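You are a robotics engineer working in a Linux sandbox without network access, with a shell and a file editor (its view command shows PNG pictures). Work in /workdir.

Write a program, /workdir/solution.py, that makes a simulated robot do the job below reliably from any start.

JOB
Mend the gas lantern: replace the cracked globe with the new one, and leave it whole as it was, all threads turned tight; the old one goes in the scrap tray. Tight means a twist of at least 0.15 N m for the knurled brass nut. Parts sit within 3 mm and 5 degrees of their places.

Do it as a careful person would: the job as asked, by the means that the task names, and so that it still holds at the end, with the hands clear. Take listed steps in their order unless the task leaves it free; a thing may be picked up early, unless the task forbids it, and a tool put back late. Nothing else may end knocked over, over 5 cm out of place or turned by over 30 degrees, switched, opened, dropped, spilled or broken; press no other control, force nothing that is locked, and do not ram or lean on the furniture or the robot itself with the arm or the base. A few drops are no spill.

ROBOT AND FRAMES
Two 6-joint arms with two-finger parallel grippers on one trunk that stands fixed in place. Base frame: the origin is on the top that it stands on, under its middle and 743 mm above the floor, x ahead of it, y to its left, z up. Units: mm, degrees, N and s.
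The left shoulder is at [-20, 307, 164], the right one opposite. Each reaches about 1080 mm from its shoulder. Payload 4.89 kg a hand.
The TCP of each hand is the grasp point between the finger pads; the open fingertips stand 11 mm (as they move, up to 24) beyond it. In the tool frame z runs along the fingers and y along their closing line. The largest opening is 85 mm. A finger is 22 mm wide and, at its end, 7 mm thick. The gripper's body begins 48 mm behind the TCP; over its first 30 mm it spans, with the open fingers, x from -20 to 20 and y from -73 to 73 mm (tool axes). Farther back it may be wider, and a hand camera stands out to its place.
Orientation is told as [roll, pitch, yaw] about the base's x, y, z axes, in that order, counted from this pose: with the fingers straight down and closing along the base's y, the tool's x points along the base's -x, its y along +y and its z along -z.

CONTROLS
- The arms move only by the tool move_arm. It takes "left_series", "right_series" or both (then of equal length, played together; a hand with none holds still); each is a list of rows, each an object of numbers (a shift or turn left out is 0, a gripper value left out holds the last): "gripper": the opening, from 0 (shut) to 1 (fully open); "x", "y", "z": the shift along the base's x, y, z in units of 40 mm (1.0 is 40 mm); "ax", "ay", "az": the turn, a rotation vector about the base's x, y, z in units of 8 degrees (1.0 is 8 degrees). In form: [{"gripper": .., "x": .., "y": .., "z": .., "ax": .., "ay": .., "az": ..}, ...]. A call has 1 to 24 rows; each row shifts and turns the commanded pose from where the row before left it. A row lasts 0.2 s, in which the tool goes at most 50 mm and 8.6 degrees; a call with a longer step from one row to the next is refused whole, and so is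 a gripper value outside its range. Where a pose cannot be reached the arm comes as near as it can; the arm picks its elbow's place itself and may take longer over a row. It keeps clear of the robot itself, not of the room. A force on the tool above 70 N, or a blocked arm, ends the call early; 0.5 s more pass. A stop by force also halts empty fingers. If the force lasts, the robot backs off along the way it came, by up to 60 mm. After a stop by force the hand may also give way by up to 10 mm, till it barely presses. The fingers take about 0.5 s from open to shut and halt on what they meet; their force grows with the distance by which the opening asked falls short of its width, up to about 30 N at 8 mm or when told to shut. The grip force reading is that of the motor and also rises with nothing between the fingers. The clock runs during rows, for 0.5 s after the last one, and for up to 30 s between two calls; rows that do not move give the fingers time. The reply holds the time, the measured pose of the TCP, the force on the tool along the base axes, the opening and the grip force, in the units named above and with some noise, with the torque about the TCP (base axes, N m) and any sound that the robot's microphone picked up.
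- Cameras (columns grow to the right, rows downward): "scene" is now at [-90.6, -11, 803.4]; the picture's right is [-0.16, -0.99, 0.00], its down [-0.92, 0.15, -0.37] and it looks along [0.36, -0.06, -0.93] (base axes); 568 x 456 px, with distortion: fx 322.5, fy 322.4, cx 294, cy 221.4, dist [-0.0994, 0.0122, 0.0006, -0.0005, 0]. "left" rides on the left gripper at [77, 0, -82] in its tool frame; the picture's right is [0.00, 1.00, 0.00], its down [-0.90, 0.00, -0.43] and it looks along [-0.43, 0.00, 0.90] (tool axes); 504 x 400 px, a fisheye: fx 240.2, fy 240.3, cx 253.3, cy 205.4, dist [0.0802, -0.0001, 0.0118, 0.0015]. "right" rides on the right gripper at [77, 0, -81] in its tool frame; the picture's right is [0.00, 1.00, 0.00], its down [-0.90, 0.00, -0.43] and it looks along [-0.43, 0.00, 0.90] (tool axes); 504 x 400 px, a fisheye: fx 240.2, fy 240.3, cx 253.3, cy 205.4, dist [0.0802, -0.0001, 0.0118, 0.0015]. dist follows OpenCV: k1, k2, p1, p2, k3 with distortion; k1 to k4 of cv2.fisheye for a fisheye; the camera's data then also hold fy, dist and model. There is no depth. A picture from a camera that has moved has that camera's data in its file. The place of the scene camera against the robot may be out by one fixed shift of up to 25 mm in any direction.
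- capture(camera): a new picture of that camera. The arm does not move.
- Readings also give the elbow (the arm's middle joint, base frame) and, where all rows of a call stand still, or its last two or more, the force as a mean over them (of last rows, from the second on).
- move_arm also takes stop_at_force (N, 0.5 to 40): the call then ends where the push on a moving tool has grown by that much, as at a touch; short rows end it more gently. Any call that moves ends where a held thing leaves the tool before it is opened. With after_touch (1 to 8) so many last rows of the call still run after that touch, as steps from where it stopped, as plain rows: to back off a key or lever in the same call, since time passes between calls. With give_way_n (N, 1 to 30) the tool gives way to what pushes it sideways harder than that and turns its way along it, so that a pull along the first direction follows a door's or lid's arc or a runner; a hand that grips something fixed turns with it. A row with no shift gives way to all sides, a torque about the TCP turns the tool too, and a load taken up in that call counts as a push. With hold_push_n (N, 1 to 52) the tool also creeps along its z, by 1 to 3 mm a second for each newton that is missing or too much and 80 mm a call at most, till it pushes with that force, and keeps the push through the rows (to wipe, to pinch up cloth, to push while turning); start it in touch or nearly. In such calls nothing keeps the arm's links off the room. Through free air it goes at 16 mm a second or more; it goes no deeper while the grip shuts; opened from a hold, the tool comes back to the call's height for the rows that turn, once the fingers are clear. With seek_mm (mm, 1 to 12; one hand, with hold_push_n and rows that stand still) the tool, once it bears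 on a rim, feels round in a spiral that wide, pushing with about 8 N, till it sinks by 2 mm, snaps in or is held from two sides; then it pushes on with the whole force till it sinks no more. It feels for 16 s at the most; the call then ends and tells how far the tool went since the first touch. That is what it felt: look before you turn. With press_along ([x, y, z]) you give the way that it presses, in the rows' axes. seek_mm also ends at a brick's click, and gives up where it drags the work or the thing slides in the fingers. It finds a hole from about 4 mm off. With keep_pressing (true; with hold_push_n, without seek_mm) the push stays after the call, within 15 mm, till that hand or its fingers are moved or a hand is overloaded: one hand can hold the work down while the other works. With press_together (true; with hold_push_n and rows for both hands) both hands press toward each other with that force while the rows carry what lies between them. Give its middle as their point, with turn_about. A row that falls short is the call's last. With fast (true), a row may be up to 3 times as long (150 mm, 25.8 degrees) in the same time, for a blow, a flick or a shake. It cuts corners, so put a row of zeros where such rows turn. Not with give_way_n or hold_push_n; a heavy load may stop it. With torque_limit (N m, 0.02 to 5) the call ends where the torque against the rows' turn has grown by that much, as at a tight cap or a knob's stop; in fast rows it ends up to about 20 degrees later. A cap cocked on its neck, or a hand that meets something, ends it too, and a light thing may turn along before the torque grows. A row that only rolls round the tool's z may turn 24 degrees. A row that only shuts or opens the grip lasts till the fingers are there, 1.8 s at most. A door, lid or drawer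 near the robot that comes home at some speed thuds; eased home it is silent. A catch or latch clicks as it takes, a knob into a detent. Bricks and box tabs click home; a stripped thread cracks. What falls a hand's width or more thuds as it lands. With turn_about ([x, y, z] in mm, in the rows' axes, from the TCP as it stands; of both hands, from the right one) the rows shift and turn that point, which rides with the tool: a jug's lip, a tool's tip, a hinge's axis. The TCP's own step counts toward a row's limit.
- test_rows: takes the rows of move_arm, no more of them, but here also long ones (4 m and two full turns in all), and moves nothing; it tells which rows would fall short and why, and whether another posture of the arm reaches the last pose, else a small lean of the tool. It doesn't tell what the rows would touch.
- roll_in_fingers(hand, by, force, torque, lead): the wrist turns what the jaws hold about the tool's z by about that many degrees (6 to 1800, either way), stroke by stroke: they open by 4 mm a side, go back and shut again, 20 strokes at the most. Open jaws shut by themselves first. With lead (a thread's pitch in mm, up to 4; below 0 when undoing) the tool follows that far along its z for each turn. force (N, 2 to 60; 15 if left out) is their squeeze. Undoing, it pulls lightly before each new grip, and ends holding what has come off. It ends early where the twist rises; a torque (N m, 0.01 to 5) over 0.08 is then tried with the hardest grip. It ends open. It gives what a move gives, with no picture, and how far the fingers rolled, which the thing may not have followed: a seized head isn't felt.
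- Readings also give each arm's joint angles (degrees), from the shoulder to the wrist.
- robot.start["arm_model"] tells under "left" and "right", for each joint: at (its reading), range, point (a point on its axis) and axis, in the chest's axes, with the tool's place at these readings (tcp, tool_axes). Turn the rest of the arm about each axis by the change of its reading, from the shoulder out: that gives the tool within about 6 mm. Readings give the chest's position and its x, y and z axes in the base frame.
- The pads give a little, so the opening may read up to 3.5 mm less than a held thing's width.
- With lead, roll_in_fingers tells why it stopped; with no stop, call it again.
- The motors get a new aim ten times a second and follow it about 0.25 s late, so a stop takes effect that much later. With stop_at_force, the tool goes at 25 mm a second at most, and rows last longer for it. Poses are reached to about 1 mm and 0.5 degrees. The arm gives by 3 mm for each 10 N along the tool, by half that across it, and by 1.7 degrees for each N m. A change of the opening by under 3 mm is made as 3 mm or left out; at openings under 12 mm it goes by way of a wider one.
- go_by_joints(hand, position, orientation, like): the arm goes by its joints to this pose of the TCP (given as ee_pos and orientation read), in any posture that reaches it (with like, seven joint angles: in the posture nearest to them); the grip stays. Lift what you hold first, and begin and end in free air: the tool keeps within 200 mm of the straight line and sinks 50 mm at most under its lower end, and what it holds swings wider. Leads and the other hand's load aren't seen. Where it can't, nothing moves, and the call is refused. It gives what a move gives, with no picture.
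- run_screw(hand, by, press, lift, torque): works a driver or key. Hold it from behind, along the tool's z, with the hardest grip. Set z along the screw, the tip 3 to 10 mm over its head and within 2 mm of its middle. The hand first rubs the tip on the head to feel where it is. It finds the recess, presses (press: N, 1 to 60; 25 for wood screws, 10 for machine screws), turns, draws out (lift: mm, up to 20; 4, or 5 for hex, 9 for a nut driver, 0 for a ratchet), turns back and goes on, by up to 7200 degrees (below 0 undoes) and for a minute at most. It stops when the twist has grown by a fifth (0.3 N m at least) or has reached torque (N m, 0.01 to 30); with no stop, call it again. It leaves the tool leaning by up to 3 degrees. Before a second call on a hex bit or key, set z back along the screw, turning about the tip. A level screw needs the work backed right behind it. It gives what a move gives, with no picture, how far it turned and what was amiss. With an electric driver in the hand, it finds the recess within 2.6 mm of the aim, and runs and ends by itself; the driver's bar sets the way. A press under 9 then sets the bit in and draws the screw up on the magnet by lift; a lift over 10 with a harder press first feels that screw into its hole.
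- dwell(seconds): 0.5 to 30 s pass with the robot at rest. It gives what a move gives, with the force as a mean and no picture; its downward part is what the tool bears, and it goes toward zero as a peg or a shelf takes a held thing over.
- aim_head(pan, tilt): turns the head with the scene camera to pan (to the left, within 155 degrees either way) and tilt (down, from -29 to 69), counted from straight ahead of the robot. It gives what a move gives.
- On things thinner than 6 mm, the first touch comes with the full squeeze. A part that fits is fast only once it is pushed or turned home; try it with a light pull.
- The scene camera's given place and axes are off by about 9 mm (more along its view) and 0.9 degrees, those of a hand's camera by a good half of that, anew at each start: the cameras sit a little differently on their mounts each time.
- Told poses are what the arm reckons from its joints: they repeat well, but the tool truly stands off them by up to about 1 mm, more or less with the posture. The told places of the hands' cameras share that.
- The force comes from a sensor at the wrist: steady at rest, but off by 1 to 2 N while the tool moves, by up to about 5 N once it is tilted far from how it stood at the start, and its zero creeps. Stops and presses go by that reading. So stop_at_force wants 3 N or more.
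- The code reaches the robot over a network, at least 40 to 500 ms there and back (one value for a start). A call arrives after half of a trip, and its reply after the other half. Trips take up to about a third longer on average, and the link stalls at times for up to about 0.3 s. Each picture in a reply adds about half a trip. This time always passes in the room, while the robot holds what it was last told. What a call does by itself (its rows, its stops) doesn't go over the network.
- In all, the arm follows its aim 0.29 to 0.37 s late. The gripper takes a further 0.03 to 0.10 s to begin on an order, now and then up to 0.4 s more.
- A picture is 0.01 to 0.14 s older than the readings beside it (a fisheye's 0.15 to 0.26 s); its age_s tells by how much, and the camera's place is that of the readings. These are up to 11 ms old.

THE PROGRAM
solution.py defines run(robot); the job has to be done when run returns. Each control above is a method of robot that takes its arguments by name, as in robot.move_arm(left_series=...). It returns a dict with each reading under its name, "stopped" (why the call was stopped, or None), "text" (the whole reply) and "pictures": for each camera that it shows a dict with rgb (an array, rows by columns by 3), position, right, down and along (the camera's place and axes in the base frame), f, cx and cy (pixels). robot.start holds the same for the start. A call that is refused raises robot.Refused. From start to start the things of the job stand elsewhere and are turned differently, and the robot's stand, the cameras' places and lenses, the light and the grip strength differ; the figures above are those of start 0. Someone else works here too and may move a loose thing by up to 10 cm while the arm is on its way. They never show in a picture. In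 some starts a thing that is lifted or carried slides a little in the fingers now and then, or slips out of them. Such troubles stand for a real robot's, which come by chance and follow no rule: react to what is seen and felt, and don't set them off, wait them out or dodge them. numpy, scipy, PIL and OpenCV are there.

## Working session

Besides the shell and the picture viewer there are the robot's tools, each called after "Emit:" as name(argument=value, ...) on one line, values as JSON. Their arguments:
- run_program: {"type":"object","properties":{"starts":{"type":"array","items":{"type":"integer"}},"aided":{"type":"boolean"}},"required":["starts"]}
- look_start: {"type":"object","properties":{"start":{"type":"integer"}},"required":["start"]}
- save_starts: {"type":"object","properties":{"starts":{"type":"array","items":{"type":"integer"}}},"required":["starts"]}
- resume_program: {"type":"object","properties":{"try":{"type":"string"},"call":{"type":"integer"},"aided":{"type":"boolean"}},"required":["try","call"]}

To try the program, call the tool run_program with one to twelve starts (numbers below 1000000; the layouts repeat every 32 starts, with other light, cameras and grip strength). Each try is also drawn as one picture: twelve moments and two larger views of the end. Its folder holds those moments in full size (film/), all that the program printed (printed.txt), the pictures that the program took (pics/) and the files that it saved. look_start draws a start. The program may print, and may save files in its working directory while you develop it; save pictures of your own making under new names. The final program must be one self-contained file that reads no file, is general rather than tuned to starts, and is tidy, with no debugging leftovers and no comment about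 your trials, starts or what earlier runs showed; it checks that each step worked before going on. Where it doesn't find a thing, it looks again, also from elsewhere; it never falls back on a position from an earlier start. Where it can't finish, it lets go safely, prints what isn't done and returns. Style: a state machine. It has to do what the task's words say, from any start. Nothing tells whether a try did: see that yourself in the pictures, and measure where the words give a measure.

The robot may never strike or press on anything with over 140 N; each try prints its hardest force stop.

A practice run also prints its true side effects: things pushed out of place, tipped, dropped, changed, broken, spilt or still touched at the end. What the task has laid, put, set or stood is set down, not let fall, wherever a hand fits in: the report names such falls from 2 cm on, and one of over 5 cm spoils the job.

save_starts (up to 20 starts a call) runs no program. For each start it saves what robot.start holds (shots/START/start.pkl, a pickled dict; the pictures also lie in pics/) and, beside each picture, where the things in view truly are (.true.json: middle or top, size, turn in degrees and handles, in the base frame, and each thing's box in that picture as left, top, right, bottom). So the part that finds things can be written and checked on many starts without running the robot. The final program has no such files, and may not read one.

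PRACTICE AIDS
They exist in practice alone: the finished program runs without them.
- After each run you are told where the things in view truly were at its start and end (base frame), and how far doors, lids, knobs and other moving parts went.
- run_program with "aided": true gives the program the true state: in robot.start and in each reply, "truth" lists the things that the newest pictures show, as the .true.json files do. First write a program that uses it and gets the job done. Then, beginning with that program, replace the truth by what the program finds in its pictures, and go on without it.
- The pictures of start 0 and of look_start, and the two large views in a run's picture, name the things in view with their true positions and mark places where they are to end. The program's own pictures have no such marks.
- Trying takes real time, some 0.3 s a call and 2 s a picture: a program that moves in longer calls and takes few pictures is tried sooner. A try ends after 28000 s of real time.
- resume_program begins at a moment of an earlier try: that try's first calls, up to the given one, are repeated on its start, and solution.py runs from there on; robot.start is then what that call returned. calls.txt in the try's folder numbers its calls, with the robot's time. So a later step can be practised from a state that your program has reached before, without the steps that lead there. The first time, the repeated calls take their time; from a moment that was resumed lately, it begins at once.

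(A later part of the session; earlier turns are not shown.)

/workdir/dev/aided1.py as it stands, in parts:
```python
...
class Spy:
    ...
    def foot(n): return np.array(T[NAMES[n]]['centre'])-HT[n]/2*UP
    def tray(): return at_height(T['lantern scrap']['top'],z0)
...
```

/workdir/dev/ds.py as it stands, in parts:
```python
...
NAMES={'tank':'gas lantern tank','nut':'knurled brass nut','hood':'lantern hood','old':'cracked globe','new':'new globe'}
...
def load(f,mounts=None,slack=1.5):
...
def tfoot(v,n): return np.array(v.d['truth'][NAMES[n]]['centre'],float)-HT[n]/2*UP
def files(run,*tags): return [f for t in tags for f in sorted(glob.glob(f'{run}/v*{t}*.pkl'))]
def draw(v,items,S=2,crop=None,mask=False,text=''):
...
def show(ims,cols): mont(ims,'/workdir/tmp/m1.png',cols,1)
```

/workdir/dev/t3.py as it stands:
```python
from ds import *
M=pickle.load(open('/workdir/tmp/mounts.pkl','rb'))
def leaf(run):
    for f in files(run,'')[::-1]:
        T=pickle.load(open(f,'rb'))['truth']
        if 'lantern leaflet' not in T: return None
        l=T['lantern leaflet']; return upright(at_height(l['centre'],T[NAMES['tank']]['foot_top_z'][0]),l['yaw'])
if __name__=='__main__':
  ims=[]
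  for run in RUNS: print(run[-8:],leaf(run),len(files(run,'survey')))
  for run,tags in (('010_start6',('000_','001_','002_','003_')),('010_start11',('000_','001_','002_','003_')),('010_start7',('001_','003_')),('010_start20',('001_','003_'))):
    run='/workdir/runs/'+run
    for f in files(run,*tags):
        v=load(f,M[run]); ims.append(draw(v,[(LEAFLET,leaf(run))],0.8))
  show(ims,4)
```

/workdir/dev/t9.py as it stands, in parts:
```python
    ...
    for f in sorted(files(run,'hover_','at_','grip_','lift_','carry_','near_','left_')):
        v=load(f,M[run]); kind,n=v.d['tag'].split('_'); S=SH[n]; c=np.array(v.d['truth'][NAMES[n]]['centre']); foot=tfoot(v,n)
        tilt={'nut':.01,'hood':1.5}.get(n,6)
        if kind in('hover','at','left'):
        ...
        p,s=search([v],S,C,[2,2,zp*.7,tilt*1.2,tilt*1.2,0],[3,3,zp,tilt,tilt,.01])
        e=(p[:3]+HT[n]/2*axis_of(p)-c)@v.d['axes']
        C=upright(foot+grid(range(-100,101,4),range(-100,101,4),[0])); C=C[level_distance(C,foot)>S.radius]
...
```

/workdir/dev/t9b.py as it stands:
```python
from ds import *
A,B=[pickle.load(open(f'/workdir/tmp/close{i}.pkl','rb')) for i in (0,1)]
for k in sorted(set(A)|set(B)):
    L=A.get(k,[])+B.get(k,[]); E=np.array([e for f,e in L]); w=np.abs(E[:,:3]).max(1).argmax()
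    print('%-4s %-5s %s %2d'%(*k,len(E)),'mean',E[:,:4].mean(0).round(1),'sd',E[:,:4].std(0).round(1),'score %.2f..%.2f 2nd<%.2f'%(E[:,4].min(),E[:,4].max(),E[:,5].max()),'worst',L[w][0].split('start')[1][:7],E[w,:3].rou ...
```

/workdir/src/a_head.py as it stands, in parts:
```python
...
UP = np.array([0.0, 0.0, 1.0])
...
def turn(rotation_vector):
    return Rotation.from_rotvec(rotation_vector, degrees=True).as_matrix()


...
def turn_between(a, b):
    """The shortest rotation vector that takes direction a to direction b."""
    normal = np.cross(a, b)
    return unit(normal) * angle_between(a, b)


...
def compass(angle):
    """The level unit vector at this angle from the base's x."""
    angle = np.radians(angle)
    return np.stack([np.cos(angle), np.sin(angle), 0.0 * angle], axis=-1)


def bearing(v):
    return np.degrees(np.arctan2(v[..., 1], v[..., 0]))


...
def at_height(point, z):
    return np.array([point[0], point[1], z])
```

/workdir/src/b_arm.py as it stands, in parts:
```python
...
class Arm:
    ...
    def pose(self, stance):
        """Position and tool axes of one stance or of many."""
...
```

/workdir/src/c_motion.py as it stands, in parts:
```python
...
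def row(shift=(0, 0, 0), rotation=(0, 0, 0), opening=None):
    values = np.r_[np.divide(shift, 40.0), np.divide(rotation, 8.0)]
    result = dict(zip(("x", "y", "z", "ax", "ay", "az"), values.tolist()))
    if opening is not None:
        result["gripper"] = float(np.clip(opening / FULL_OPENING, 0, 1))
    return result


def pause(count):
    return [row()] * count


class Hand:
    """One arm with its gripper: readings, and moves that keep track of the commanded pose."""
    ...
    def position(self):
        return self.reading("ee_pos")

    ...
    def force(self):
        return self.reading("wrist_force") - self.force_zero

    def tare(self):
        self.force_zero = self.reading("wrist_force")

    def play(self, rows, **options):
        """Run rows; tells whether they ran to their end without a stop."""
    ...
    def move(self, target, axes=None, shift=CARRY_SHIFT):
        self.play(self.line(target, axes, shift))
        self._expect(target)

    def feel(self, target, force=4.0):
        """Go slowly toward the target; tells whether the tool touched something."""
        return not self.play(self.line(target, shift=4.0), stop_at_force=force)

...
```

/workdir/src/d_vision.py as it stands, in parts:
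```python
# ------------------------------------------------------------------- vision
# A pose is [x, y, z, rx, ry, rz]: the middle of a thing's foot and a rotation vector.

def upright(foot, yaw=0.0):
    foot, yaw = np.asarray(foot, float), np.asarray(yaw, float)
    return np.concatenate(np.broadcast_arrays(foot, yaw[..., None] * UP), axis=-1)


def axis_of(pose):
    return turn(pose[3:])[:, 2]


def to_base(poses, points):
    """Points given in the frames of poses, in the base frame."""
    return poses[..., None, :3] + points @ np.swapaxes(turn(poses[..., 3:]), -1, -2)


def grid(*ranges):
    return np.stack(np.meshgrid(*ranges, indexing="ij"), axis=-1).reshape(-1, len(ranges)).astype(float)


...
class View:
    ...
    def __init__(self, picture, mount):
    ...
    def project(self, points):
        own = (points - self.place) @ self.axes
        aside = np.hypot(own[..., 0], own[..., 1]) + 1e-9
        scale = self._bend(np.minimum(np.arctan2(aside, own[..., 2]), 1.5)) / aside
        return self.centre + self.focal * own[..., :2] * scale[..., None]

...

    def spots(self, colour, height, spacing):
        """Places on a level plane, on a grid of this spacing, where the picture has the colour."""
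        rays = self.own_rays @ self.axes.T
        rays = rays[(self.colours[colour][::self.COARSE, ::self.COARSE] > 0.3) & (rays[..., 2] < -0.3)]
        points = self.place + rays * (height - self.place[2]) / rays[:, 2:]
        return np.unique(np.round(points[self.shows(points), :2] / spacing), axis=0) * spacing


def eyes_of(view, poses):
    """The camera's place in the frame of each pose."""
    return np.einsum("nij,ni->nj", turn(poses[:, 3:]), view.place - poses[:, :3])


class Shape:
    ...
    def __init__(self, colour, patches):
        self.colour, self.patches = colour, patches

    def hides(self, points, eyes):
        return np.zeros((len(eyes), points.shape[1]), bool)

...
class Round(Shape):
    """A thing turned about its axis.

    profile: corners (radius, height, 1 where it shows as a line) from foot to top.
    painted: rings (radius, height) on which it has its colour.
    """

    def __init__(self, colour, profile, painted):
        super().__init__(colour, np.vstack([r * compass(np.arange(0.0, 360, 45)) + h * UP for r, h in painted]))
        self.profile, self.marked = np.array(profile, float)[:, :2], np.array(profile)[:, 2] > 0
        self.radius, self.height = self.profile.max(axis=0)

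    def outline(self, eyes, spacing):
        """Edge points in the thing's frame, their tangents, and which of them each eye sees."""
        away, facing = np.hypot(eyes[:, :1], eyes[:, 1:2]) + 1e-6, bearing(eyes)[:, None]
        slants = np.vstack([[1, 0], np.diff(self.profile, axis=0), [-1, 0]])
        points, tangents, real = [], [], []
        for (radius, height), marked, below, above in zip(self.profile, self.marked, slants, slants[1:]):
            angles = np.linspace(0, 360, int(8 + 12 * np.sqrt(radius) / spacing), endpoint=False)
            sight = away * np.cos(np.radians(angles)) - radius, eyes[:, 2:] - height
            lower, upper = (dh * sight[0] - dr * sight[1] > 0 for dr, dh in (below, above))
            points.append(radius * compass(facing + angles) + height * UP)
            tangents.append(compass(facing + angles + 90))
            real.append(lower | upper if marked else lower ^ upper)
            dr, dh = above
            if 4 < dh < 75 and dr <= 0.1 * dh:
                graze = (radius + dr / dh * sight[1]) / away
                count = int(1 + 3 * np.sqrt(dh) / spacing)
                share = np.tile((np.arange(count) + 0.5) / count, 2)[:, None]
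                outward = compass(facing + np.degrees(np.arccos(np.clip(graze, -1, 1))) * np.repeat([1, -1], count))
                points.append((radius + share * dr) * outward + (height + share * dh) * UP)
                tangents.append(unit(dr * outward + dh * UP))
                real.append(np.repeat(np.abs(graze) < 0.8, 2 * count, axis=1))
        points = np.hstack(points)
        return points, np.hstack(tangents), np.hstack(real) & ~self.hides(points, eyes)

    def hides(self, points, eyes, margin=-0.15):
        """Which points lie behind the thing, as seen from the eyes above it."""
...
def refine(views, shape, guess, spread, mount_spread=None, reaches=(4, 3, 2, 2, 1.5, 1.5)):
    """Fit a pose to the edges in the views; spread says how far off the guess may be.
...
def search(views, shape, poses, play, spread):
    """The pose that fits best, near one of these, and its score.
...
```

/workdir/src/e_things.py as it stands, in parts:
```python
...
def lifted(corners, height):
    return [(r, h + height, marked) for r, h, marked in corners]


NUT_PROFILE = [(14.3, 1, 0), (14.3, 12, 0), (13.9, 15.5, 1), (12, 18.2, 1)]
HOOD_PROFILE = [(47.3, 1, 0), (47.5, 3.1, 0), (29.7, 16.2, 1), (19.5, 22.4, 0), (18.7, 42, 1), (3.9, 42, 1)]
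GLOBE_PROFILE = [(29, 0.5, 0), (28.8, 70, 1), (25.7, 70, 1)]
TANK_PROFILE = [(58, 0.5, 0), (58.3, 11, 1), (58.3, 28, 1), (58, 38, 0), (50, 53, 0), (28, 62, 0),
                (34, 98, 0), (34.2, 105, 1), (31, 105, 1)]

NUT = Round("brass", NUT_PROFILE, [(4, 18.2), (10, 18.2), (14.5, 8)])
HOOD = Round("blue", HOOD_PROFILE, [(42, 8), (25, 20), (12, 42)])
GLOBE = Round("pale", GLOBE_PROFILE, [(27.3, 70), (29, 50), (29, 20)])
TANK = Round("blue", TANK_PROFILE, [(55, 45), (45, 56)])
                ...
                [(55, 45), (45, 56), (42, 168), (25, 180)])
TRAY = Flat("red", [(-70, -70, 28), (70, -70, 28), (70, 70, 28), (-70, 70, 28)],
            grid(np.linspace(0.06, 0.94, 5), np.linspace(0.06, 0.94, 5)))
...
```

```bash
cd /workdir && python - <<'E'
s=open('src/d_vision.py').read()
s=s.replace('''    painted: rings (radius, height) on which it has its colour.
''','''    painted: rings (radius, height) on which it has its colour.
    glass: its lines show on the far side too.
''').replace('def __init__(self, colour, profile, painted):','def __init__(self, colour, profile, painted, glass=False):').replace('''        self.radius, self.height = self.profile.max(axis=0)
''','''        self.radius, self.height = self.profile.max(axis=0)
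        self.glass = glass
''').replace('real.append(lower | upper if marked else lower ^ upper)','real.append(lower | upper | self.glass if marked else lower ^ upper)').replace('''np.hstack(real) & ~self.hides(points, eyes)''','''np.hstack(real) & (self.glass or ~self.hides(points, eyes))''')
open('src/d_vision.py','w').write(s)
s=open('src/e_things.py').read()
s=s.replace('[(29, 0.5, 0), (28.8, 70, 1), (25.7, 70, 1)]','[(25.7, 0.5, 1), (29, 0.5, 0), (28.9, 59.5, 1), (28.8, 70, 1), (25.7, 70, 1)]').replace('(29, 20)])','(29, 20)], glass=True)').replace(', 28), (70, -70, 28), (70, 70, 28), (-70, 70, 28)',', 23), (70, -70, 23), (70, 70, 23), (-70, 70, 23)').replace('(14.3, 1, 0), (14.3, 12, 0), (13.9, 15.5, 1), (12, 18.2, 1)','(14.2, 1.2, 0), (14.3, 12, 0), (13.8, 15.6, 1), (11.85, 18.1, 1)').replace('18.2','18.1')
open('src/e_things.py','w').write(s)
E
cd dev; sed -i "s/        v=load(f,M\[run\]); kind/        if 'hood' in f: continue\n        v=load(f,M[run]); kind/" t9.py; export OMP_NUM_THREADS=1; (python t9.py 0 & python t9.py 1; wait); python t9b.py | cut -c1-135
```

```text
new  at    T 14 mean [-0.1  0.1  0.1  0.2] sd [0.3 0.4 0.7 0.3] score 0.50..0.62 2nd<0.00 worst 9/v033_ [-0.5  0.2 -1.3]
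new  carry L 13 mean [-0.1  0.   0.2  0.1] sd [0.6 0.5 0.6 0.6] score 0.36..0.54 2nd<0.00 worst 27/v036 [-1.6  1.3  0.4]
new  grip  T 13 mean [-0.1  0.3  0.1  0.1] sd [0.4 0.5 0.6 0.4] score 0.47..0.59 2nd<0.00 worst 27/v034 [0.6 1.3 0.3]
new  hover T 14 mean [0.2 0.  0.  0.2] sd [0.3 0.4 0.7 0.3] score 0.49..0.63 2nd<0.20 worst 8/v032_ [-0.1 -0.4  1.3]
new  left  L 13 mean [-0.4 -0.1 -0.3  1.8] sd [1.3 0.6 1.1 1.5] score 0.44..0.57 2nd<0.00 worst 27/v038 [-2.9 -1.1 -0.1]
new  lift  T 13 mean [-0.2  0.2  0.1  0.1] sd [0.4 0.5 0.6 0.3] score 0.46..0.57 2nd<0.00 worst 20/v035 [-0.7  0.6  1.1]
new  near  L 13 mean [ 0.7  0.3 -0.2  0.6] sd [1.5 0.5 1.  0.9] score 0.34..0.52 2nd<0.00 worst 8/v037_ [ 5.3  0.9 -2.9]
nut  at    L 18 mean [-0.1  0.1 -0.   0. ] sd [0.3 0.4 0.2 0. ] score 0.51..0.61 2nd<0.00 worst 3/v012_ [-0.5  0.8 -0.3]
nut  at    T 12 mean [-0.1 -0.  -0.2  0. ] sd [0.4 0.6 0.2 0. ] score 0.22..0.62 2nd<0.00 worst 6/v047_ [ 0.  -1.5 -0.4]
nut  carry L 11 mean [-0.  -0.1 -0.1 -0.1] sd [0.3 0.6 0.7 0.3] score 0.46..0.56 2nd<0.00 worst 8/v050_ [ 0.5 -0.3  1.3]
nut  carry T 18 mean [-0.1 -0.  -0.1  0. ] sd [0.5 0.4 0.4 0. ] score 0.41..0.52 2nd<0.00 worst 27/v015 [ 0.5  1.4 -0.2]
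nut  grip  L 18 mean [ 0.1  0.1 -0.3  0. ] sd [0.5 0.3 0.5 0. ] score 0.44..0.60 2nd<0.00 worst 9/v013_ [ 1.1  0.4 -1.3]
nut  grip  T 11 mean [-0.1  0.1 -0.   0. ] sd [0.4 0.7 0.6 0. ] score 0.36..0.53 2nd<0.00 worst 7/v048_ [ 0.5  0.2 -1.6]
nut  hover T 12 mean [-0.2  0.  -0.1  0. ] sd [0.4 0.6 0.3 0. ] score 0.53..0.63 2nd<0.27 worst 27/v046 [0.2 1.4 0.1]
nut  left  L 11 mean [-0.1 -0.1  0.2  0. ] sd [0.3 0.6 0.1 0. ] score 0.55..0.60 2nd<0.00 worst 27/v052 [-0.4  1.2  0.1]
nut  left  T 18 mean [-0.2 -0.  -0.2  0. ] sd [0.4 0.4 0.3 0. ] score 0.48..0.63 2nd<0.00 worst 6/v017_ [-1.3 -0.1 -0.4]
nut  lift  L 18 mean [-0.1  0.1 -0.1  0. ] sd [0.6 0.3 0.8 0. ] score 0.30..0.55 2nd<0.00 worst 3/v014_ [ 1.3  0.7 -2.2]
nut  lift  T 11 mean [-0.2  0.2 -0.2  0. ] sd [0.5 0.5 0.7 0. ] score 0.43..0.57 2nd<0.00 worst 27/v049 [ 0.3  1.3 -1. ]
nut  near  L 11 mean [ 0.1 -0.1 -0.2 -0.1] sd [0.4 0.6 0.7 0.3] score 0.48..0.56 2nd<0.00 worst 4/v051_ [-0.1 -0.2 -1.3]
nut  near  T 18 mean [-0.2 -0.  -0.3  0. ] sd [0.6 0.4 0.6 0. ] score 0.26..0.47 2nd<0.00 worst 6/v016_ [-1.6  0.  -0.8]
old  at    L 18 mean [0.2 0.5 0.1 1.5] sd [0.7 0.7 0.3 1.3] score 0.26..0.42 2nd<0.00 worst 7/v026_ [-0.2  2.4 -0.4]
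old  carry T 15 mean [0.  0.2 0.  0.3] sd [0.4 0.6 0.6 0.2] score 0.24..0.37 2nd<0.00 worst 27/v029 [ 0.3  1.3 -0. ]
old  grip  L 18 mean [ 1.2  0.1 -0.9  1.7] sd [1.7 0.6 1.3 1.2] score 0.23..0.38 2nd<0.00 worst 15/v027 [ 4.8  0.  -3.2]
old  hover L 18 mean [-0.3 -0.2  0.1  2.5] sd [2.7 1.1 0.2 2. ] score 0.31..0.46 2nd<0.26 worst 2/v025_ [ 9.2 -2.   0.4]
old  left  T 14 mean [-1.9  0.2  0.1  3.1] sd [2.6 0.9 0.3 4.4] score 0.30..0.43 2nd<0.00 worst 11/v031 [-6.8 -0.9  1. ]
old  lift  L 17 mean [-0.1  0.1  0.1  0.4] sd [0.4 0.5 0.7 0.5] score 0.22..0.39 2nd<0.00 worst 9/v028_ [ 0.  -0.2 -1.3]
old  near  T 14 mean [-0.   0.  -0.2  0.4] sd [0.4 0.7 0.9 0.5] score 0.24..0.37 2nd<0.00 worst 7/v030_ [-0.7  0.7 -2.8]
```

```bash
cd /workdir
grep -n "capture" runs/011_start8/calls.log | sed -n '34,48p' | cut -d: -f1 | tr '\n' ' '; echo; head -c 600 runs/011_start8/calls.txt; echo; tail -75 runs/011_start8/calls.log | head -42 | dev/lg 150
```

```text
107 109 111 113 115 119 122 125 127 129 131 136 140 143 148 
1 0.1 s capture
2 2.5 s move_arm
3 2.5 s capture
4 4.2 s move_arm
5 4.3 s capture
6 5.9 s move_arm
7 5.9 s capture
8 7.9 s move_arm
9 8.0 s capture
10 9.6 s move_arm
11 9.7 s capture
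12 11.4 s move_arm
13 12.4 s move_arm
14 15.3 s move_arm
15 15.3 s capture
16 17.6 s move_arm
17 17.6 s capture
18 23.9 s move_arm
19 25.8 s move_arm
20 27.8 s move_arm
21 27.9 s capture
22 29.3 s move_arm
23 29.4 s capture
24 31.6 s move_arm
25 31.7 s capture
26 34.0 s move_arm
27 34.0 s capture
28 35.2 s move_arm
29 38.4 s move_arm
30 38.4 s capture
31 40.0 s move_arm
32 40.1 s capture
33 42.9 s move_arm
34 46.2
105  left stop_at_force=4.0 186.4 162.2 -306.1 73.5 0.1 0.1 -101.4 0.0 0.9 0.2 -0.12 0.0 0.02 83.5  
106 capture camera=left None  taken
107  left 188.4 162.2 -306.0 73.8 0.1 0.1 -101.4 0.2 0.3 0.6 -0.05 0.0 0.01 58.0  
108 capture camera=left None  taken
109  left 190.4 162.0 -305.8 113.9 0.0 0.1 -101.4 0.2 0.6 -1.2 -0.08 0.02 0.02 58.0 (newglobe 162 -306 75 142.0 0) 
110 capture camera=left None  taken
111  left 194.3 110.9 -108.1 310.6 0.0 0.1 -99.6 0.1 -0.6 -0.4 0.1 0.0 0.01 58.0 (newglobe 111 -108 272 144.0 0) 
112 capture camera=left None  taken
113  left 196.2 110.7 -108.0 187.9 0.0 0.2 -99.6 -0.4 0.6 -0.4 -0.07 -0.06 0.03 58.0 (newglobe 111 -108 149 144.0 0) 
114 capture camera=left None  taken
115  left stop_at_force=4.0 198.5 110.9 -108.2 165.6 0.0 0.1 -99.6 0.0 0.8 0.8 -0.18 0.0 0.02 58.0 (newglobe 111 -108 127 144.0 0) "stopped in row 7 (
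116  left 199.7 110.9 -108.1 165.6 0.0 0.1 -99.6 0.4 0.9 0.3 -0.12 0.07 0.01 83.2  
117  left 201.2 110.6 -107.8 255.6 0.1 0.1 -99.6 0.1 0.5 -0.9 -0.08 0.01 0.02 83.2  
118 capture camera=left None  taken
119  left 202.3 110.7 -108.0 255.5 0.0 0.1 -99.6 -0.4 0.3 -0.6 -0.05 -0.05 0.02 83.2  
120  left 206.3 81.4 -220.2 89.3 0.2 0.0 59.1 0.0 0.4 0.3 -0.05 0.01 0.02 83.2  
121 capture camera=left None  taken
122  left stop_at_force=4.0 209.8 81.4 -220.1 40.1 0.2 0.1 59.1 0.0 0.3 -0.2 -0.04 -0.01 0.02 83.2  
123  left 210.7 81.2 -220.0 39.0 0.2 0.1 59.1 0.7 0.1 0.1 -0.02 0.1 0.03 83.2  
124 capture camera=left None  taken
125  left 212.2 80.6 -219.8 39.2 0.1 0.1 59.1 0.2 0.7 0.2 -0.14 -0.02 0.02 36.4 (lanhood 81 -219 15 -14.0 0) 
126 capture camera=left None  taken
127  left 214.2 81.3 -219.6 78.9 0.2 0.1 59.1 0.3 0.8 -0.9 -0.11 0.03 0.01 36.4 (lanhood 82 -219 55 -14.0 0) 
128 capture camera=left None  taken
129  left 217.3 110.7 -107.8 279.5 0.1 -0.1 65.1 0.6 0.2 -0.8 -0.02 0.08 0.02 36.4 (lanhood 111 -107 255 -8.0 0) 
130 capture camera=left None  taken
131  left 218.4 111.2 -108.9 260.1 0.1 -0.2 65.1 -0.3 0.6 -1.0 -0.07 -0.04 0.01 36.4 (lanhood 112 -108 236 -8.0 0) 
132  left 219.3 111.1 -108.7 260.2 0.1 -0.1 65.1 -0.5 0.2 -0.3 -0.02 -0.06 0.02 36.4  
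133  left 220.3 110.0 -108.3 258.9 0.1 -0.1 65.1 0.2 0.2 0.9 -0.01 0.02 0.02 36.4 (lanhood 111 -107 235 -8.0 0) 
134  left 221.4 110.7 -109.5 259.9 0.1 -0.1 65.1 0.0 0.5 -0.2 -0.07 0.0 0.02 36.4 (lanhood 111 -109 236 -8.0 0) 
135 capture camera=left None  taken
136  left stop_at_force=4.0 225.9 110.7 -109.9 198.9 0.1 -0.1 65.1 -0.3 -0.2 0.9 -0.02 -0.04 0.03 36.4 (lanhood 112 -109 175 -8.0 0) "stopped in row 1
137  left 227.0 110.8 -109.9 198.9 0.1 -0.1 65.1 -0.4 0.4 0.4 -0.05 -0.05 0.02 61.6  
138  left 228.2 110.3 -108.5 258.8 0.1 -0.1 65.1 0.1 0.7 -0.7 -0.09 0.0 0.03 61.6  
139 capture camera=left None  taken
140  left 229.4 110.3 -108.6 258.8 0.1 -0.1 65.1 0.1 0.6 -0.8 -0.08 0.01 0.03 85.1  
141  left 233.9 199.7 -19.2 72.7 -0.2 0.0 -115.8 0.3 0.0 0.8 -0.01 0.04 0.02 85.1  
142 capture camera=left None  taken
143  left stop_at_force=4.0 237.3 199.5 -19.8 23.0 -0.1 0.0 -115.8 0.0 0.6 0.1 -0.08 0.01 0.02 85.1  
144  left 238.3 200.5 -20.4 22.1 -0.1 0.0 -115.8 -0.1 1.0 0.3 -0.14 -0.03 0.01 85.1  
145  left 239.2 200.5 -20.4 22.1 -0.1 0.0 -115.8 0.1 1.0 0.4 -0.15 -0.01 0.02 85.1  
146  left 240.2 199.4 -19.9 22.0 -0.1 0.0 -115.8 0.2 0.7 0.4 -0.1 0.01 0.02 85.1  
```

```bash
cd /workdir && grep -n "" runs/011_start8/calls.log | sed -n '148,158p' | dev/lg 130; cat > dev/e2.py <<'E'

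def run(robot):
    h=Hand(robot,'left'); T=lambda n:[t for t in h.reply['truth'] if n in t['name']][0]
    P=h.position.copy(); nut=h.opening<32; name='nut' if nut else 'hood'
    P[:2]=T('tank')['centre'][:2]; z0=T('tank')['foot_top_z'][0]; seat=z0+(208+28 if nut else 205)
    print(h.position,T(name)['centre'],T('tank')['centre'])
    if not nut:
        for ax in (0,1):
            a=h.aim.copy(); out=[]
            for d in [.25]*8+[-.25]*12+[.25]*4:
                h.play([row(d*np.eye(3)[ax])]); out.append((h.position-a)[ax].round(1))
            print(ax,*out)
    for off in ((0,0),(1.5,0),(0,-2),(-2.5,0),(0,3),(4,0),(-3.5,3.5)):
        Q=P+[*off,0]; h.move(at_height(Q,seat+(20 if nut else 60))); h.tare(); a=h.position
        t=h.feel(at_height(Q,seat-4)); print(off,'from',(a-P)[:2].round(1),t,(h.position-at_height(P,seat)).round(1),h.force.round(1),T('tank')['centre'],T(name)['tilt'],h.reply['stopped'] if off==(0,0) else '')
        if h.position[2]>seat+2.5:
            t0=h.reply['t']; h.play(pause(5),hold_push_n=8,seek_mm=5); print('   seek',round(h.reply['t']-t0,1),(h.position-at_height(P,seat)).round(1),h.force.round(1),T('tank')['centre'],T(name)['centre'],T(name)['tilt'],h.reply['stopped'],[x for x in h.reply['text'].split('\n') if not x.startswith(('left_','right_','chest','head','t:'))])
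E
cat src/a_head.py src/b_arm.py src/c_motion.py dev/e2.py > solution.py
```

```text
148:147 capture camera=left None  taken
149:148  left 241.7 199.8 -18.8 22.0 -0.1 0.0 -115.3 0.7 0.8 0.6 -0.13 0.1 0.02 27.5  
150:149 capture camera=left None  taken
151:150  left 243.7 199.7 -18.8 62.2 -0.2 0.0 -115.3 0.6 0.4 -0.5 -0.05 0.09 0.01 27.5 (branut 199 -19 43 109.0 0) 
152:151 capture camera=left None (branut 199 -20 43 109.0 0) taken
153:152  left 247.3 110.9 -108.0 266.7 0.0 0.2 -129.6 0.6 1.0 -0.6 -0.14 0.1 0.02 27.5 (branut 110 -109 248 95.0 0) 
154:153 capture camera=left None  taken
155:154  left 248.3 112.0 -106.8 241.5 0.0 0.1 -129.6 0.3 0.4 -0.7 -0.03 0.06 0.04 27.5 (branut 112 -107 223 95.0 0) 
156:155 capture camera=left None  taken
157:156  left stop_at_force=4.0 250.1 111.5 -107.3 230.0 -0.1 0.1 -129.6 -1.1 -0.6 1.3 -0.19 0.04 0.04 27.5 (branut 111 -108 211 9
158:157  left hold_push_n=8 torque_limit=0.12 252.2 112.0 -107.7 229.9 0.2 0.2 130.8 -1.7 -2.1 7.1 -0.07 0.08 0.04 27.5 (newglobe 
```

Emit:
resume_program(try="011_start8", call=129, aided=true)

```text
start 8: the program ran to its end; ended at 374 s after 69 calls; force stops 0; side effects: lantern hood is still touched; picture: runs/013_start8/film.png
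truly, at the start (base frame, mm): gas lantern tank middle [111.0, -108.0, 101.0], turned 4.0 degrees; new globe middle [162.0, -306.0, 35.0], turned 142.0 degrees; lantern hood middle [111.0, -108.0, 175.0], turned 4.0 degrees; knurled brass nut middle [111.0, -108.0, 205.0], turned 4.0 degrees; cracked globe middle [111.0, -108.0, 127.0], turned 4.0 degrees; lantern scrap top [169.0, 124.0, -2.0], turned 79.0 degrees
truly, at the end (base frame, mm): gas lantern tank middle [111.0, -103.0, 101.0], turned 24.0 degrees; new globe middle [110.0, -104.0, 127.0], turned 154.0 degrees; lantern hood middle [110.0, -104.0, 175.0], turned -6.0 degrees; knurled brass nut middle [200.0, -20.0, 3.0], turned 109.0 degrees; cracked globe middle [170.0, 124.0, 33.0], turned 30.0 degrees; lantern scrap top [170.0, 124.0, -2.0], turned 79.0 degrees; scrap tray middle [170.0, 124.0, 8.0], turned 79.0 degrees; spare globe board middle [185.0, -348.0, -3.0], turned 95.0 degrees; lantern leaflet middle [-247.0, -126.0, 127.0], turned 65.0 degrees
first touch: [-1.6, -0.1, -43.9]', 'stopped in row 5 (left hand): it sank and bears again, or is held from two sides; the commanded pose is now the measured one']
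(0, -2) from [-0.1 -2.3] True [-0.3 -2.2 41.4] [-0.6  0.4  1.1] [109.0, -108.0, 101.0] 0 
   seek 5.6 [-1.2 -1.4 -2. ] [0.4 0.  1.8] [109.0, -108.0, 101.0] [110.0, -109.0, 175.0] 0 stopped in row 5 (left hand): it sank and bears again, or is held from two sides; the commanded pose is now the measured one ["left joints allow a turn about the tool's z of: [310.0, -40.0]", 'the left tool went since the first touch: [-0.4, 0.4, -42.7]', 'stopped in row 5 (left hand): it sank and bears again, or is held from two sides; the commanded pose is now the measured one']
(-2.5, 0) from [-3.5  0.7] True [-3.4  0.2 40.5] [-0.6  0.   1.2] [109.0, -108.0, 101.0] 0 
   seek 20.3 [-0.6  4.1 -3.1] [-0.2  0.6  8. ] [110.0, -104.0, 101.0] [111.0, -103.0, 175.0] 0 None ["left joints allow a turn about the tool's z of: [310.0, -40.0]", 'the left tool went since the first touch: [2.8, 4.2, -0.9]']
(0, 3) from [0.4 3.8] True [ 0.1  3.4 39.8] [ 0.1 -0.3  0.7] [110.0, -104.0, 101.0] 0 
   seek 20.4 [-3.8  5.6 -3.5] [ 4.5 -1.7  7.7] [110.0, -101.0, 102.0] [108.0, -102.0, 175.0] 1 None ["left joints allow a turn about the tool's z of: [310.0, -40.0]", 'the left tool went since the first touch: [-3.5, 2.2, -0.4]']
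(4, 0) from [2.7 1.6] True [ 2.7  0.8 41.9] [-0.4  0.7  1.3] [111.0, -103.0, 101.0] 0 
   seek 7.5 [ 0.5  2.8 -4.2] [0.5 0.2 1.6] [111.0, -103.0, 101.0] [112.0, -104.0, 175.0] 0 stopped in row 5 (left hand): it sank and bears again, or is held from two sides; the commanded pose is now the measured one ["left joints allow a turn about the tool's z of: [310.0, -40.0]", 'the left tool went since the first touch: [-2.1, 1.8, -45.4]', 'stopped in row 5 (left hand): it sank and bears again, or is held from two sides; the commanded pose is now the measured one']
(-3.5, 3.5) from [-3.5  3.7] True [-3.2  3.9 39.7] [-0.2 -0.3  0.6] [111.0, -103.0, 101.0] 0 
   seek 5.1 [-1.8  3.7 -4. ] [-0.3  0.8  1.9] [111.0, -103.0, 101.0] [110.0, -104.0, 175.0] 0 stopped in row 5 (left hand): it sank and bears again, or is held from two sides; the commanded pose is now the measured one ["left joints allow a turn about the tool's z of: [310.0, -40.0]", 'the left tool went since the first touch: [0.3, -0.2, -42.2]', 'stopped in row 5 (left hand): it sank and bears again, or is held from two sides; the commanded pose is now the measured one']
```

```bash
cd /workdir && head -7 runs/013_start8/printed.txt | cut -c1-260; python - <<'E'
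s=open('dev/e2.py').read()
s=s.replace(",h.reply['stopped'],[x for x in h.reply['text'].split('\\n') if not x.startswith(('left_','right_','chest','head','t:'))])",",bool(h.reply['stopped']),T('tank')['yaw'])").replace("((0,0),(1.5,0),(0,-2),(-2.5,0),(0,3),(4,0),(-3.5,3.5))","((0,0),(1.2,0),(0,-1.6),(-2,0),(0,2.5),(3.5,0))")
open('dev/e2.py','w').write(s)
E
cat src/a_head.py src/b_arm.py src/c_motion.py dev/e2.py > solution.py
```

```text
[ 110.9 -107.7  279.3] [111.0, -107.0, 255.0] [111.0, -108.0, 101.0]
0 0.5 0.3 0.3 0.3 1.7 1.7 1.7 1.7 1.7 1.7 1.7 1.7 1.7 0.7 0.7 0.7 -0.3 -0.2 -0.3 -0.2 -0.3 -0.2 -0.3 -0.2
1 0.1 0.1 0.1 0.1 1.0 0.9 1.0 0.9 0.9 0.9 0.9 0.9 0.9 0.3 0.4 0.4 0.4 -1.0 -1.0 -1.0 -1.0 -1.0 -1.0 -1.0
(0, 0) from [0.3 0.2] True [ 0.1 -0.2 26.7] [0.1 0.5 0.1] [111.0, -108.0, 101.0] 0 stopped in row 11 (left hand): the force on the tool changed by as much as was asked; the commanded pose now lies on the row's line, as far along as the tool got
   seek 19.1 [-5.4 -0.9 -1.3] [ 4.6 -2.3  7.3] [108.0, -109.0, 102.0] [106.0, -109.0, 176.0] 1 None ["left joints allow a turn about the tool's z of: [310.0, -30.0]", 'the left tool went since the first touch: [-5.7, -0.3, -1.3]']
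(1.5, 0) from [0.6 0.6] True [ 0.5  0.2 42.9] [-0.6 -0.2  1.2] [108.0, -108.0, 101.0] 0 
   seek 6.6 [-1.7 -0.1 -2.1] [-0.2  0.8  2. ] [108.0, -108.0, 101.0] [110.0, -108.0, 175.0] 0 stopped in row 5 (left hand): it sank and bears again, or is held from two sides; the commanded pose is now the measured one ["left joints allow a turn about the tool
```

Emit:
resume_program(try="011_start8", call=152, aided=true)

```text
start 8: the program ran to its end; ended at 279 s after 14 calls; force stops 0; side effects: lantern nut is still touched; picture: runs/014_start8/film.png
truly, at the start (base frame, mm): gas lantern tank middle [111.0, -108.0, 101.0], turned 4.0 degrees; new globe middle [162.0, -306.0, 35.0], turned 142.0 degrees; lantern hood middle [111.0, -108.0, 175.0], turned 4.0 degrees; knurled brass nut middle [111.0, -108.0, 205.0], turned 4.0 degrees; cracked globe middle [111.0, -108.0, 127.0], turned 4.0 degrees; lantern scrap top [169.0, 124.0, -2.0], turned 79.0 degrees
truly, at the end (base frame, mm): gas lantern tank middle [110.0, -106.0, 101.0], turned 4.0 degrees; new globe middle [110.0, -105.0, 127.0], turned 143.0 degrees; lantern hood middle [110.0, -106.0, 175.0], turned -10.0 degrees; knurled brass nut middle [110.0, -106.0, 211.0], turned 87.0 degrees; cracked globe middle [170.0, 124.0, 33.0], turned 30.0 degrees; lantern scrap top [170.0, 124.0, -2.0], turned 79.0 degrees; scrap tray middle [170.0, 124.0, 8.0], turned 79.0 degrees; spare globe board middle [185.0, -348.0, -3.0], turned 95.0 degrees; lantern leaflet middle [-247.0, -126.0, 127.0], turned 65.0 degrees
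[ 110.9 -107.9  266.5] [110.0, -109.0, 248.0] [111.0, -108.0, 101.0]
(0, 0) from [ 0.  -0.2] True [0.5 0.5 0. ] [-0.3  0.7  1.6] [111.0, -108.0, 101.0] 0 stopped in row 7 (left hand): the force on the tool changed by as much as was asked; the commanded pose now lies on the row's line, as far along as the tool got
(1.2, 0) from [1.7 0.1] True [ 1.6 -0.3  0. ] [ 0.1 -0.5  1.5] [112.0, -109.0, 101.0] 0 
(0, -1.6) from [ 0.5 -1.6] True [ 0.9 -1.3  0.1] [0.4 0.5 2.3] [112.0, -110.0, 101.0] 0 
(-2, 0) from [-2.   0.3] True [-1.9  0.2  6.3] [ 0.4 -0.2  2.1] [112.0, -113.0, 101.0] 0 
   seek 7.3 [ 1.1 -3.  -1. ] [ 0.9 -1.2  2.9] [112.0, -112.0, 101.0] [112.0, -112.0, 211.0] 0 True 4.0
(0, 2.5) from [0.2 2.2] True [-0.1  2.2  1.8] [-0.4  0.5 -0.4] [110.0, -106.0, 101.0] 0 
(3.5, 0) from [4.  0.3] True [4.  0.2 5.3] [-0.2  0.2  2.3] [110.0, -106.0, 101.0] 0 
   seek 6.3 [-0.4  3.1 -0.9] [-0.6 -0.2  1.5] [110.0, -106.0, 101.0] [110.0, -106.0, 211.0] 0 True 4.0
```

```bash
cd /workdir
python - <<'E'
s=open('src/d_vision.py').read()
s=s.replace('''# A pose is [x, y, z, rx, ry, rz]: the middle of a thing's foot and a rotation vector.''','''# A pose is [x, y, z, tilt x, tilt y, yaw]: the middle of a thing's foot, its
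# tilt as a level rotation vector, and its turn about its own axis.''')
s=s.replace('''def axis_of(pose):
    return turn(pose[3:])[:, 2]
''','''def frame_of(poses):
    return turn(poses[..., 3:] * [1, 1, 0]) @ turn(poses[..., 3:] * UP)


def axis_of(pose):
    return frame_of(pose)[:, 2]


def pose_of(foot, frame):
    tilt = turn_between(UP, frame[:, 2])
    return np.r_[foot, tilt[:2], bearing((turn(-tilt) @ frame)[:, 0])]
''').replace('np.swapaxes(turn(poses[..., 3:]), -1, -2)','np.swapaxes(frame_of(poses), -1, -2)').replace('"nij,ni->nj", turn(poses[:, 3:])','"nij,ni->nj", frame_of(poses)')
s=s.replace('''    def spots(self''','''    def hide_round(self, shape, pose):
        rings = [self.project(to_base(pose, (radius + 2) * compass(np.arange(0.0, 360, 15)) + height * UP))
                 for radius, height in shape.profile]
        for pair in zip(rings, rings[1:]):
            cv2.fillConvexPoly(self.free_depth, cv2.convexHull(np.int32(np.vstack(pair) / self.COARSE + 0.5)), 0)

    def spots(self''')
open('src/d_vision.py','w').write(s)
s=open('src/e_things.py').read()
a=s.index('TANK = '); b=s.index('TRAY = ')
s=s[:a].replace('''(31, 105, 1)]
''','''(31, 105, 1)]
ROD_TIP = [(3, 212.8, 0), (2, 214, 1)]
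''')+'''TANK = Round("blue", TANK_PROFILE + [(3, 105, 0), (3, 158, 0)] + ROD_TIP, [(55, 45), (45, 56)])
HOODED = Round("blue", TANK_PROFILE + lifted(HOOD_PROFILE, 160) + [(3, 202, 0)] + ROD_TIP,
               [(55, 45), (45, 56), (42, 168), (25, 180)])
LANTERN = Round("blue", TANK_PROFILE + lifted(HOOD_PROFILE[:-1], 160) + lifted(NUT_PROFILE, 202),
                [(55, 45), (45, 56), (42, 168), (25, 180)])
'''+s[b:]
open('src/e_things.py','w').write(s)
E
cd dev; cat > t11.py <<'E'
from t3 import *
R=[]; ims=[]
for run in M:
    if not files(run,'left_nut')[1:]: continue
    out=[]
    for tag,S,held in(('hover_hood',HOODED,0),('019_at_hood',HOODED,0),('hover_old',TANK,0),('at_old',TANK,0),('lift_old',TANK,'old'),('carry_new',TANK,'new'),('left_new',TANK,0),('04?_carry_hood',TANK,'hood'),('04?_left_hood',HOODED,0),('05?_carry_nut',HOODED,'nut')):
        v=load(files(run,tag)[0],M[run]); foot=tfoot(v,'tank')
        if held: v.hide_round({'hood':HOOD,'nut':NUT}.get(held,GLOBE),upright(tfoot(v,held)))
        p,s=search([v],S,upright(foot+grid([-3,0,3],[-3,0,3],[0])),[2,2,0,0,0,0],[2,2,.01,.01,.01,.01]); out.append(np.r_[p[:2],s,p[:2]-foot[:2]])
        if run[-3:] in('t10','rt4') and tag in('hover_old','left_new','04?_carry_hood','05?_carry_nut'): ims.append(draw(v,[(S,p)],2.2,(165,80,342,260)))
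    R.append(out)
R=np.array(R)
for i in range(0,10,2): d=np.linalg.norm(R[:,i,:2]-R[:,i+1,:2],axis=1); print(i,d.round(1),R[:,i:i+2,2].min(0),np.sqrt((R[:,i:i+2,3:]**2).sum(-1).mean(0)))
show(ims,4)
E
python t11.py
```

```text
0 [0.1 0.8 0.6 0.4 0.7 0.2 1.  0.3 0.3 1.4 0.1] [0.41 0.39] [1.08 0.93]
2 [0.1 3.2 1.8 0.4 0.3 0.7 0.3 0.8 0.7 1.4 0.8] [0.3  0.31] [1.01 1.14]
4 [0.2 0.9 0.9 0.1 0.5 0.  0.9 0.5 0.1 1.3 0.2] [0.43 0.42] [0.75 0.95]
6 [0.2 2.3 0.6 1.2 0.3 0.5 1.1 0.9 0.2 1.5 0.3] [0.35 0.46] [0.62 1.3 ]
8 [0.2 0.6 1.  0.6 0.2 0.4 0.7 0.5 0.6 0.3 0.1] [0.44 0.43] [0.5  0.86]
```

View /workdir/tmp/m1.png

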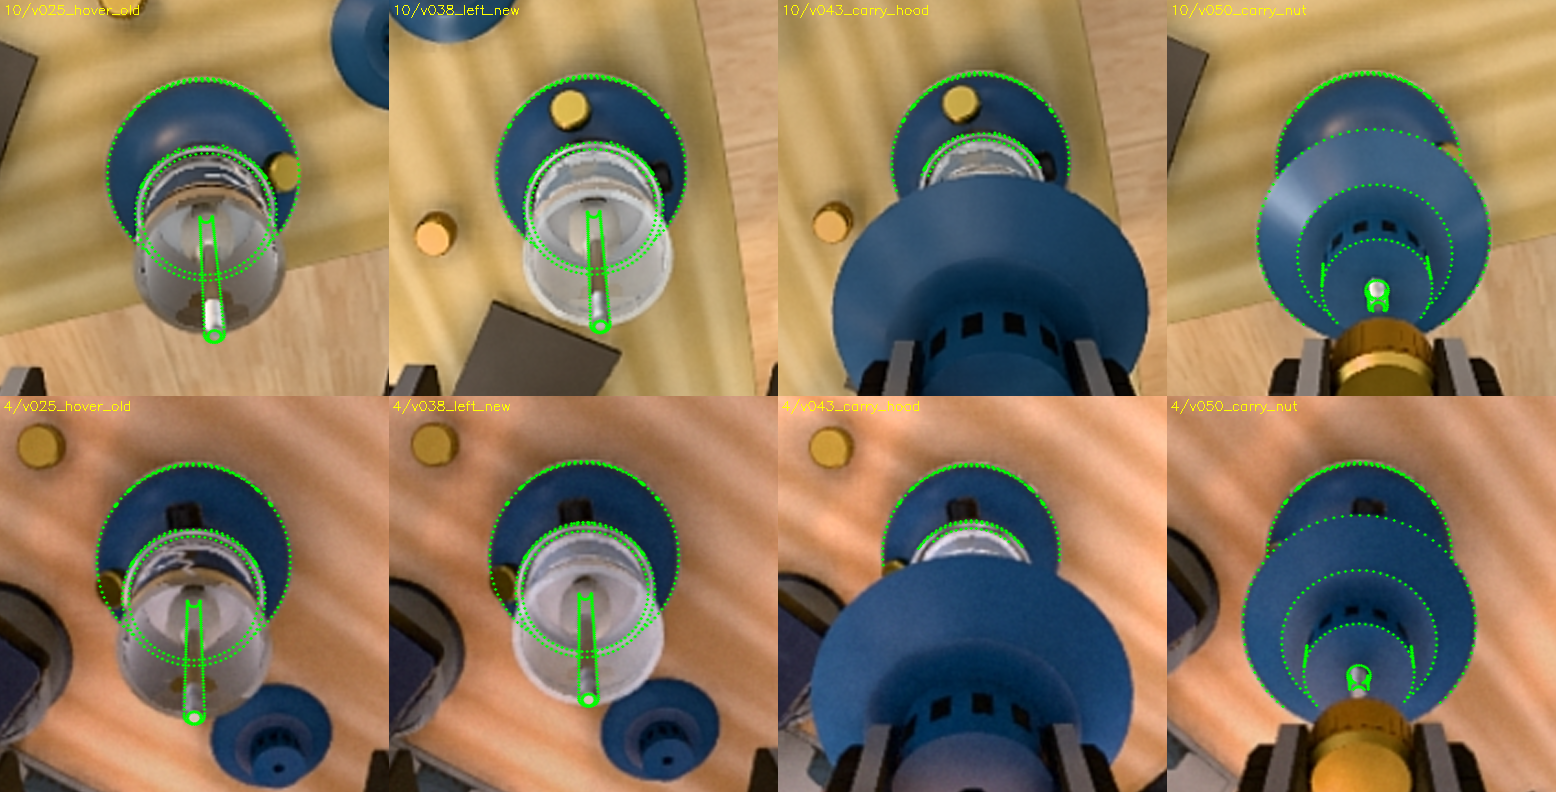

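```bash
cd /workdir/dev && python - <<'E'
from t3 import *
for run in M:
    if not files(run,'left_nut')[1:]: continue
    L=[l.split() for l in open(run+'/calls.txt')]; d=[float(b[1])-float(a[1]) for a,b in zip(L,L[1:]) if b[3]=='capture']
    e=[np.linalg.norm((D['pic']['position']-D['position'])@D['axes']-[77,0,-81.5]) for D in (pickle.load(open(f,'rb')) for f in files(run,'hover','carry','left'))]
    V=[load(f,M[run]) for f in files(run,'calib')]; P=np.array([refine([v],LANTERN,upright(tfoot(v,'tank')),[2,2,.01,.01,.01,.01])[:2] for v in V])
    print(run[-3:],'capture trip %.2f'%np.mean(d),'cam-vs-reading %.2f'%np.mean(e),'calib scatter',np.linalg.norm(P-P.mean(0),axis=1).round(1))
E
```

```text
t11 capture trip 0.31 cam-vs-reading 0.62 calib scatter [0.4 0.1 0.2 0.  0.1 0.2]
t20 capture trip 0.11 cam-vs-reading 0.55 calib scatter [0.3 0.1 0.3 0.1 0.1 0.1]
t27 capture trip 0.14 cam-vs-reading 0.55 calib scatter [0.6 0.4 0.5 0.  0.3 0.5]
rt6 capture trip 0.29 cam-vs-reading 0.62 calib scatter [0.2 0.4 0.2 0.1 0.1 0. ]
rt7 capture trip 0.32 cam-vs-reading 0.74 calib scatter [0.3 0.2 0.2 0.1 0.  0.1]
rt0 capture trip 0.26 cam-vs-reading 0.63 calib scatter [0.1 0.7 0.2 0.3 0.4 0.1]
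t10 capture trip 0.08 cam-vs-reading 0.67 calib scatter [0.5 0.3 0.4 0.5 0.1 0.3]
t15 capture trip 0.11 cam-vs-reading 0.52 calib scatter [0.6 0.5 0.2 0.3 0.3 0.1]
rt2 capture trip 0.27 cam-vs-reading 0.66 calib scatter [0.3 0.1 0.6 0.3 0.1 0.2]
rt8 capture trip 0.06 cam-vs-reading 0.58 calib scatter [1.1 0.7 0.1 0.7 0.3 0.3]
rt4 capture trip 0.37 cam-vs-reading 0.69 calib scatter [0.4 0.3 0.4 0.1 0.1 0.3]
```

```bash
cd /workdir/dev; python - <<'E'
from t3 import *
for run in M:
    out=[]; prev=None
    for f in sorted(files(run,'grip_','lift_','carry_','near_','lost_')):
        D=pickle.load(open(f,'rb')); k,n=D['tag'].split('_'); T=D['truth'][NAMES[n]]; e=(np.array(T['centre'])-D['position'])@D['axes']
        if k!='grip' and (np.abs(e-prev).max()>2): out.append((f.split('/')[-1][1:-4],(e-prev).round().tolist(),T['tilt']))
        prev=e
    if out: print(run[-3:],out)
E
sed -i "s/if 'hood' in f: continue/if 'nut' not in f: continue/; s/'nut':.01/'nut':4/; s/e=(p\[:3\]+HT\[n\]\/2\*axis_of(p)-c)/e=(p[:3]-foot)/" t9.py; export OMP_NUM_THREADS=1; (python t9.py 0 & python t9.py 1; wait); python t9b.py | cut -c1-135
```

```text
t11 [('014_lift_nut', [1.0, 0.0, -5.0], 0)]
t20 [('014_lift_nut', [0.0, -0.0, -5.0], 0)]
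t27 [('014_lift_nut', [-0.0, 0.0, -3.0], 0)]
rt3 [('014_lift_nut', [-0.0, -0.0, -5.0], 0), ('048_lost_nut', [-33.0, 59.0, -5.0], 0)]
rt6 [('014_lift_nut', [1.0, -1.0, -3.0], 0), ('028_lift_old', [-0.0, 1.0, 8.0], 0), ('030_near_old', [-1.0, 1.0, 5.0], 0)]
rt7 [('014_lift_nut', [1.0, 0.0, -7.0], 0)]
rt0 [('022_carry_hood', [-0.0, 0.0, 6.0], 0)]
t12 [('028_lost_old', [-1.0, 1.0, 78.0], 0), ('029_lost_old', [0.0, 0.0, 87.0], 0)]
rt9 [('034_lost_new', [-0.0, 0.0, 46.0], 0), ('035_lost_new', [0.0, 1.0, 212.0], 0)]
rt4 [('014_lift_nut', [-0.0, -0.0, -2.0], 0)]
nut  at    L 18 mean [-0.1  0.1  0.   0.5] sd [0.3 0.4 0.2 0.2] score 0.51..0.61 2nd<0.00 worst 3/v012_ [-0.6  0.9 -0.2]
nut  at    T 12 mean [ 0.7 -0.5 -0.1  1.4] sd [1.9 1.6 0.2 2.1] score 0.24..0.62 2nd<0.00 worst 3/v047_ [ 6.8 -5.6  0.1]
nut  carry L 11 mean [-0.  -0.1 -0.1  0.5] sd [0.4 0.6 0.7 0.5] score 0.47..0.56 2nd<0.00 worst 8/v050_ [ 0.6 -0.4  1.3]
nut  carry T 18 mean [-0.  -0.1 -0.2  0.7] sd [0.5 0.4 0.4 0.3] score 0.41..0.52 2nd<0.00 worst 27/v015 [ 0.6  1.2 -0.3]
nut  grip  L 18 mean [ 0.2  0.  -0.4  0.7] sd [0.4 0.5 0.5 0.5] score 0.44..0.59 2nd<0.00 worst 9/v013_ [ 1.   0.7 -1.4]
nut  grip  T 11 mean [ 0.5  0.1 -0.4  1. ] sd [0.7 0.7 0.7 0.4] score 0.36..0.53 2nd<0.00 worst 27/v048 [ 1.9  1.4 -1.6]
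nut  hover T 12 mean [-0.2  0.1 -0.1  1.1] sd [0.3 0.6 0.2 0.8] score 0.53..0.63 2nd<0.30 worst 27/v046 [ 0.8  1.4 -0.2]
nut  left  L 11 mean [-0.3 -0.1 -0.   1.2] sd [0.4 0.7 0.1 0.6] score 0.56..0.60 2nd<0.00 worst 27/v052 [-0.8  1.4 -0.2]
nut  left  T 18 mean [-0.2 -0.1 -0.1  1. ] sd [0.5 0.5 0.2 0.5] score 0.48..0.62 2nd<0.00 worst 6/v017_ [-1.2  0.1 -0.4]
nut  lift  L 18 mean [-0.1  0.1 -0.1  0.6] sd [0.6 0.4 0.7 0.3] score 0.30..0.55 2nd<0.00 worst 3/v014_ [ 1.   0.8 -1.9]
nut  lift  T 11 mean [-0.1  0.2 -0.2  0.6] sd [0.6 0.6 0.7 0.3] score 0.45..0.57 2nd<0.00 worst 27/v049 [ 0.2  1.4 -1. ]
nut  near  L 11 mean [ 0.2 -0.1 -0.2  0.5] sd [0.5 0.6 0.7 0.4] score 0.50..0.58 2nd<0.00 worst 4/v051_ [-0.1 -0.3 -1.5]
nut  near  T 18 mean [ 0.1 -0.1 -0.4  0.8] sd [0.7 0.4 0.6 0.5] score 0.26..0.47 2nd<0.00 worst 9/v016_ [ 0.3 -0.2 -1.5]
```

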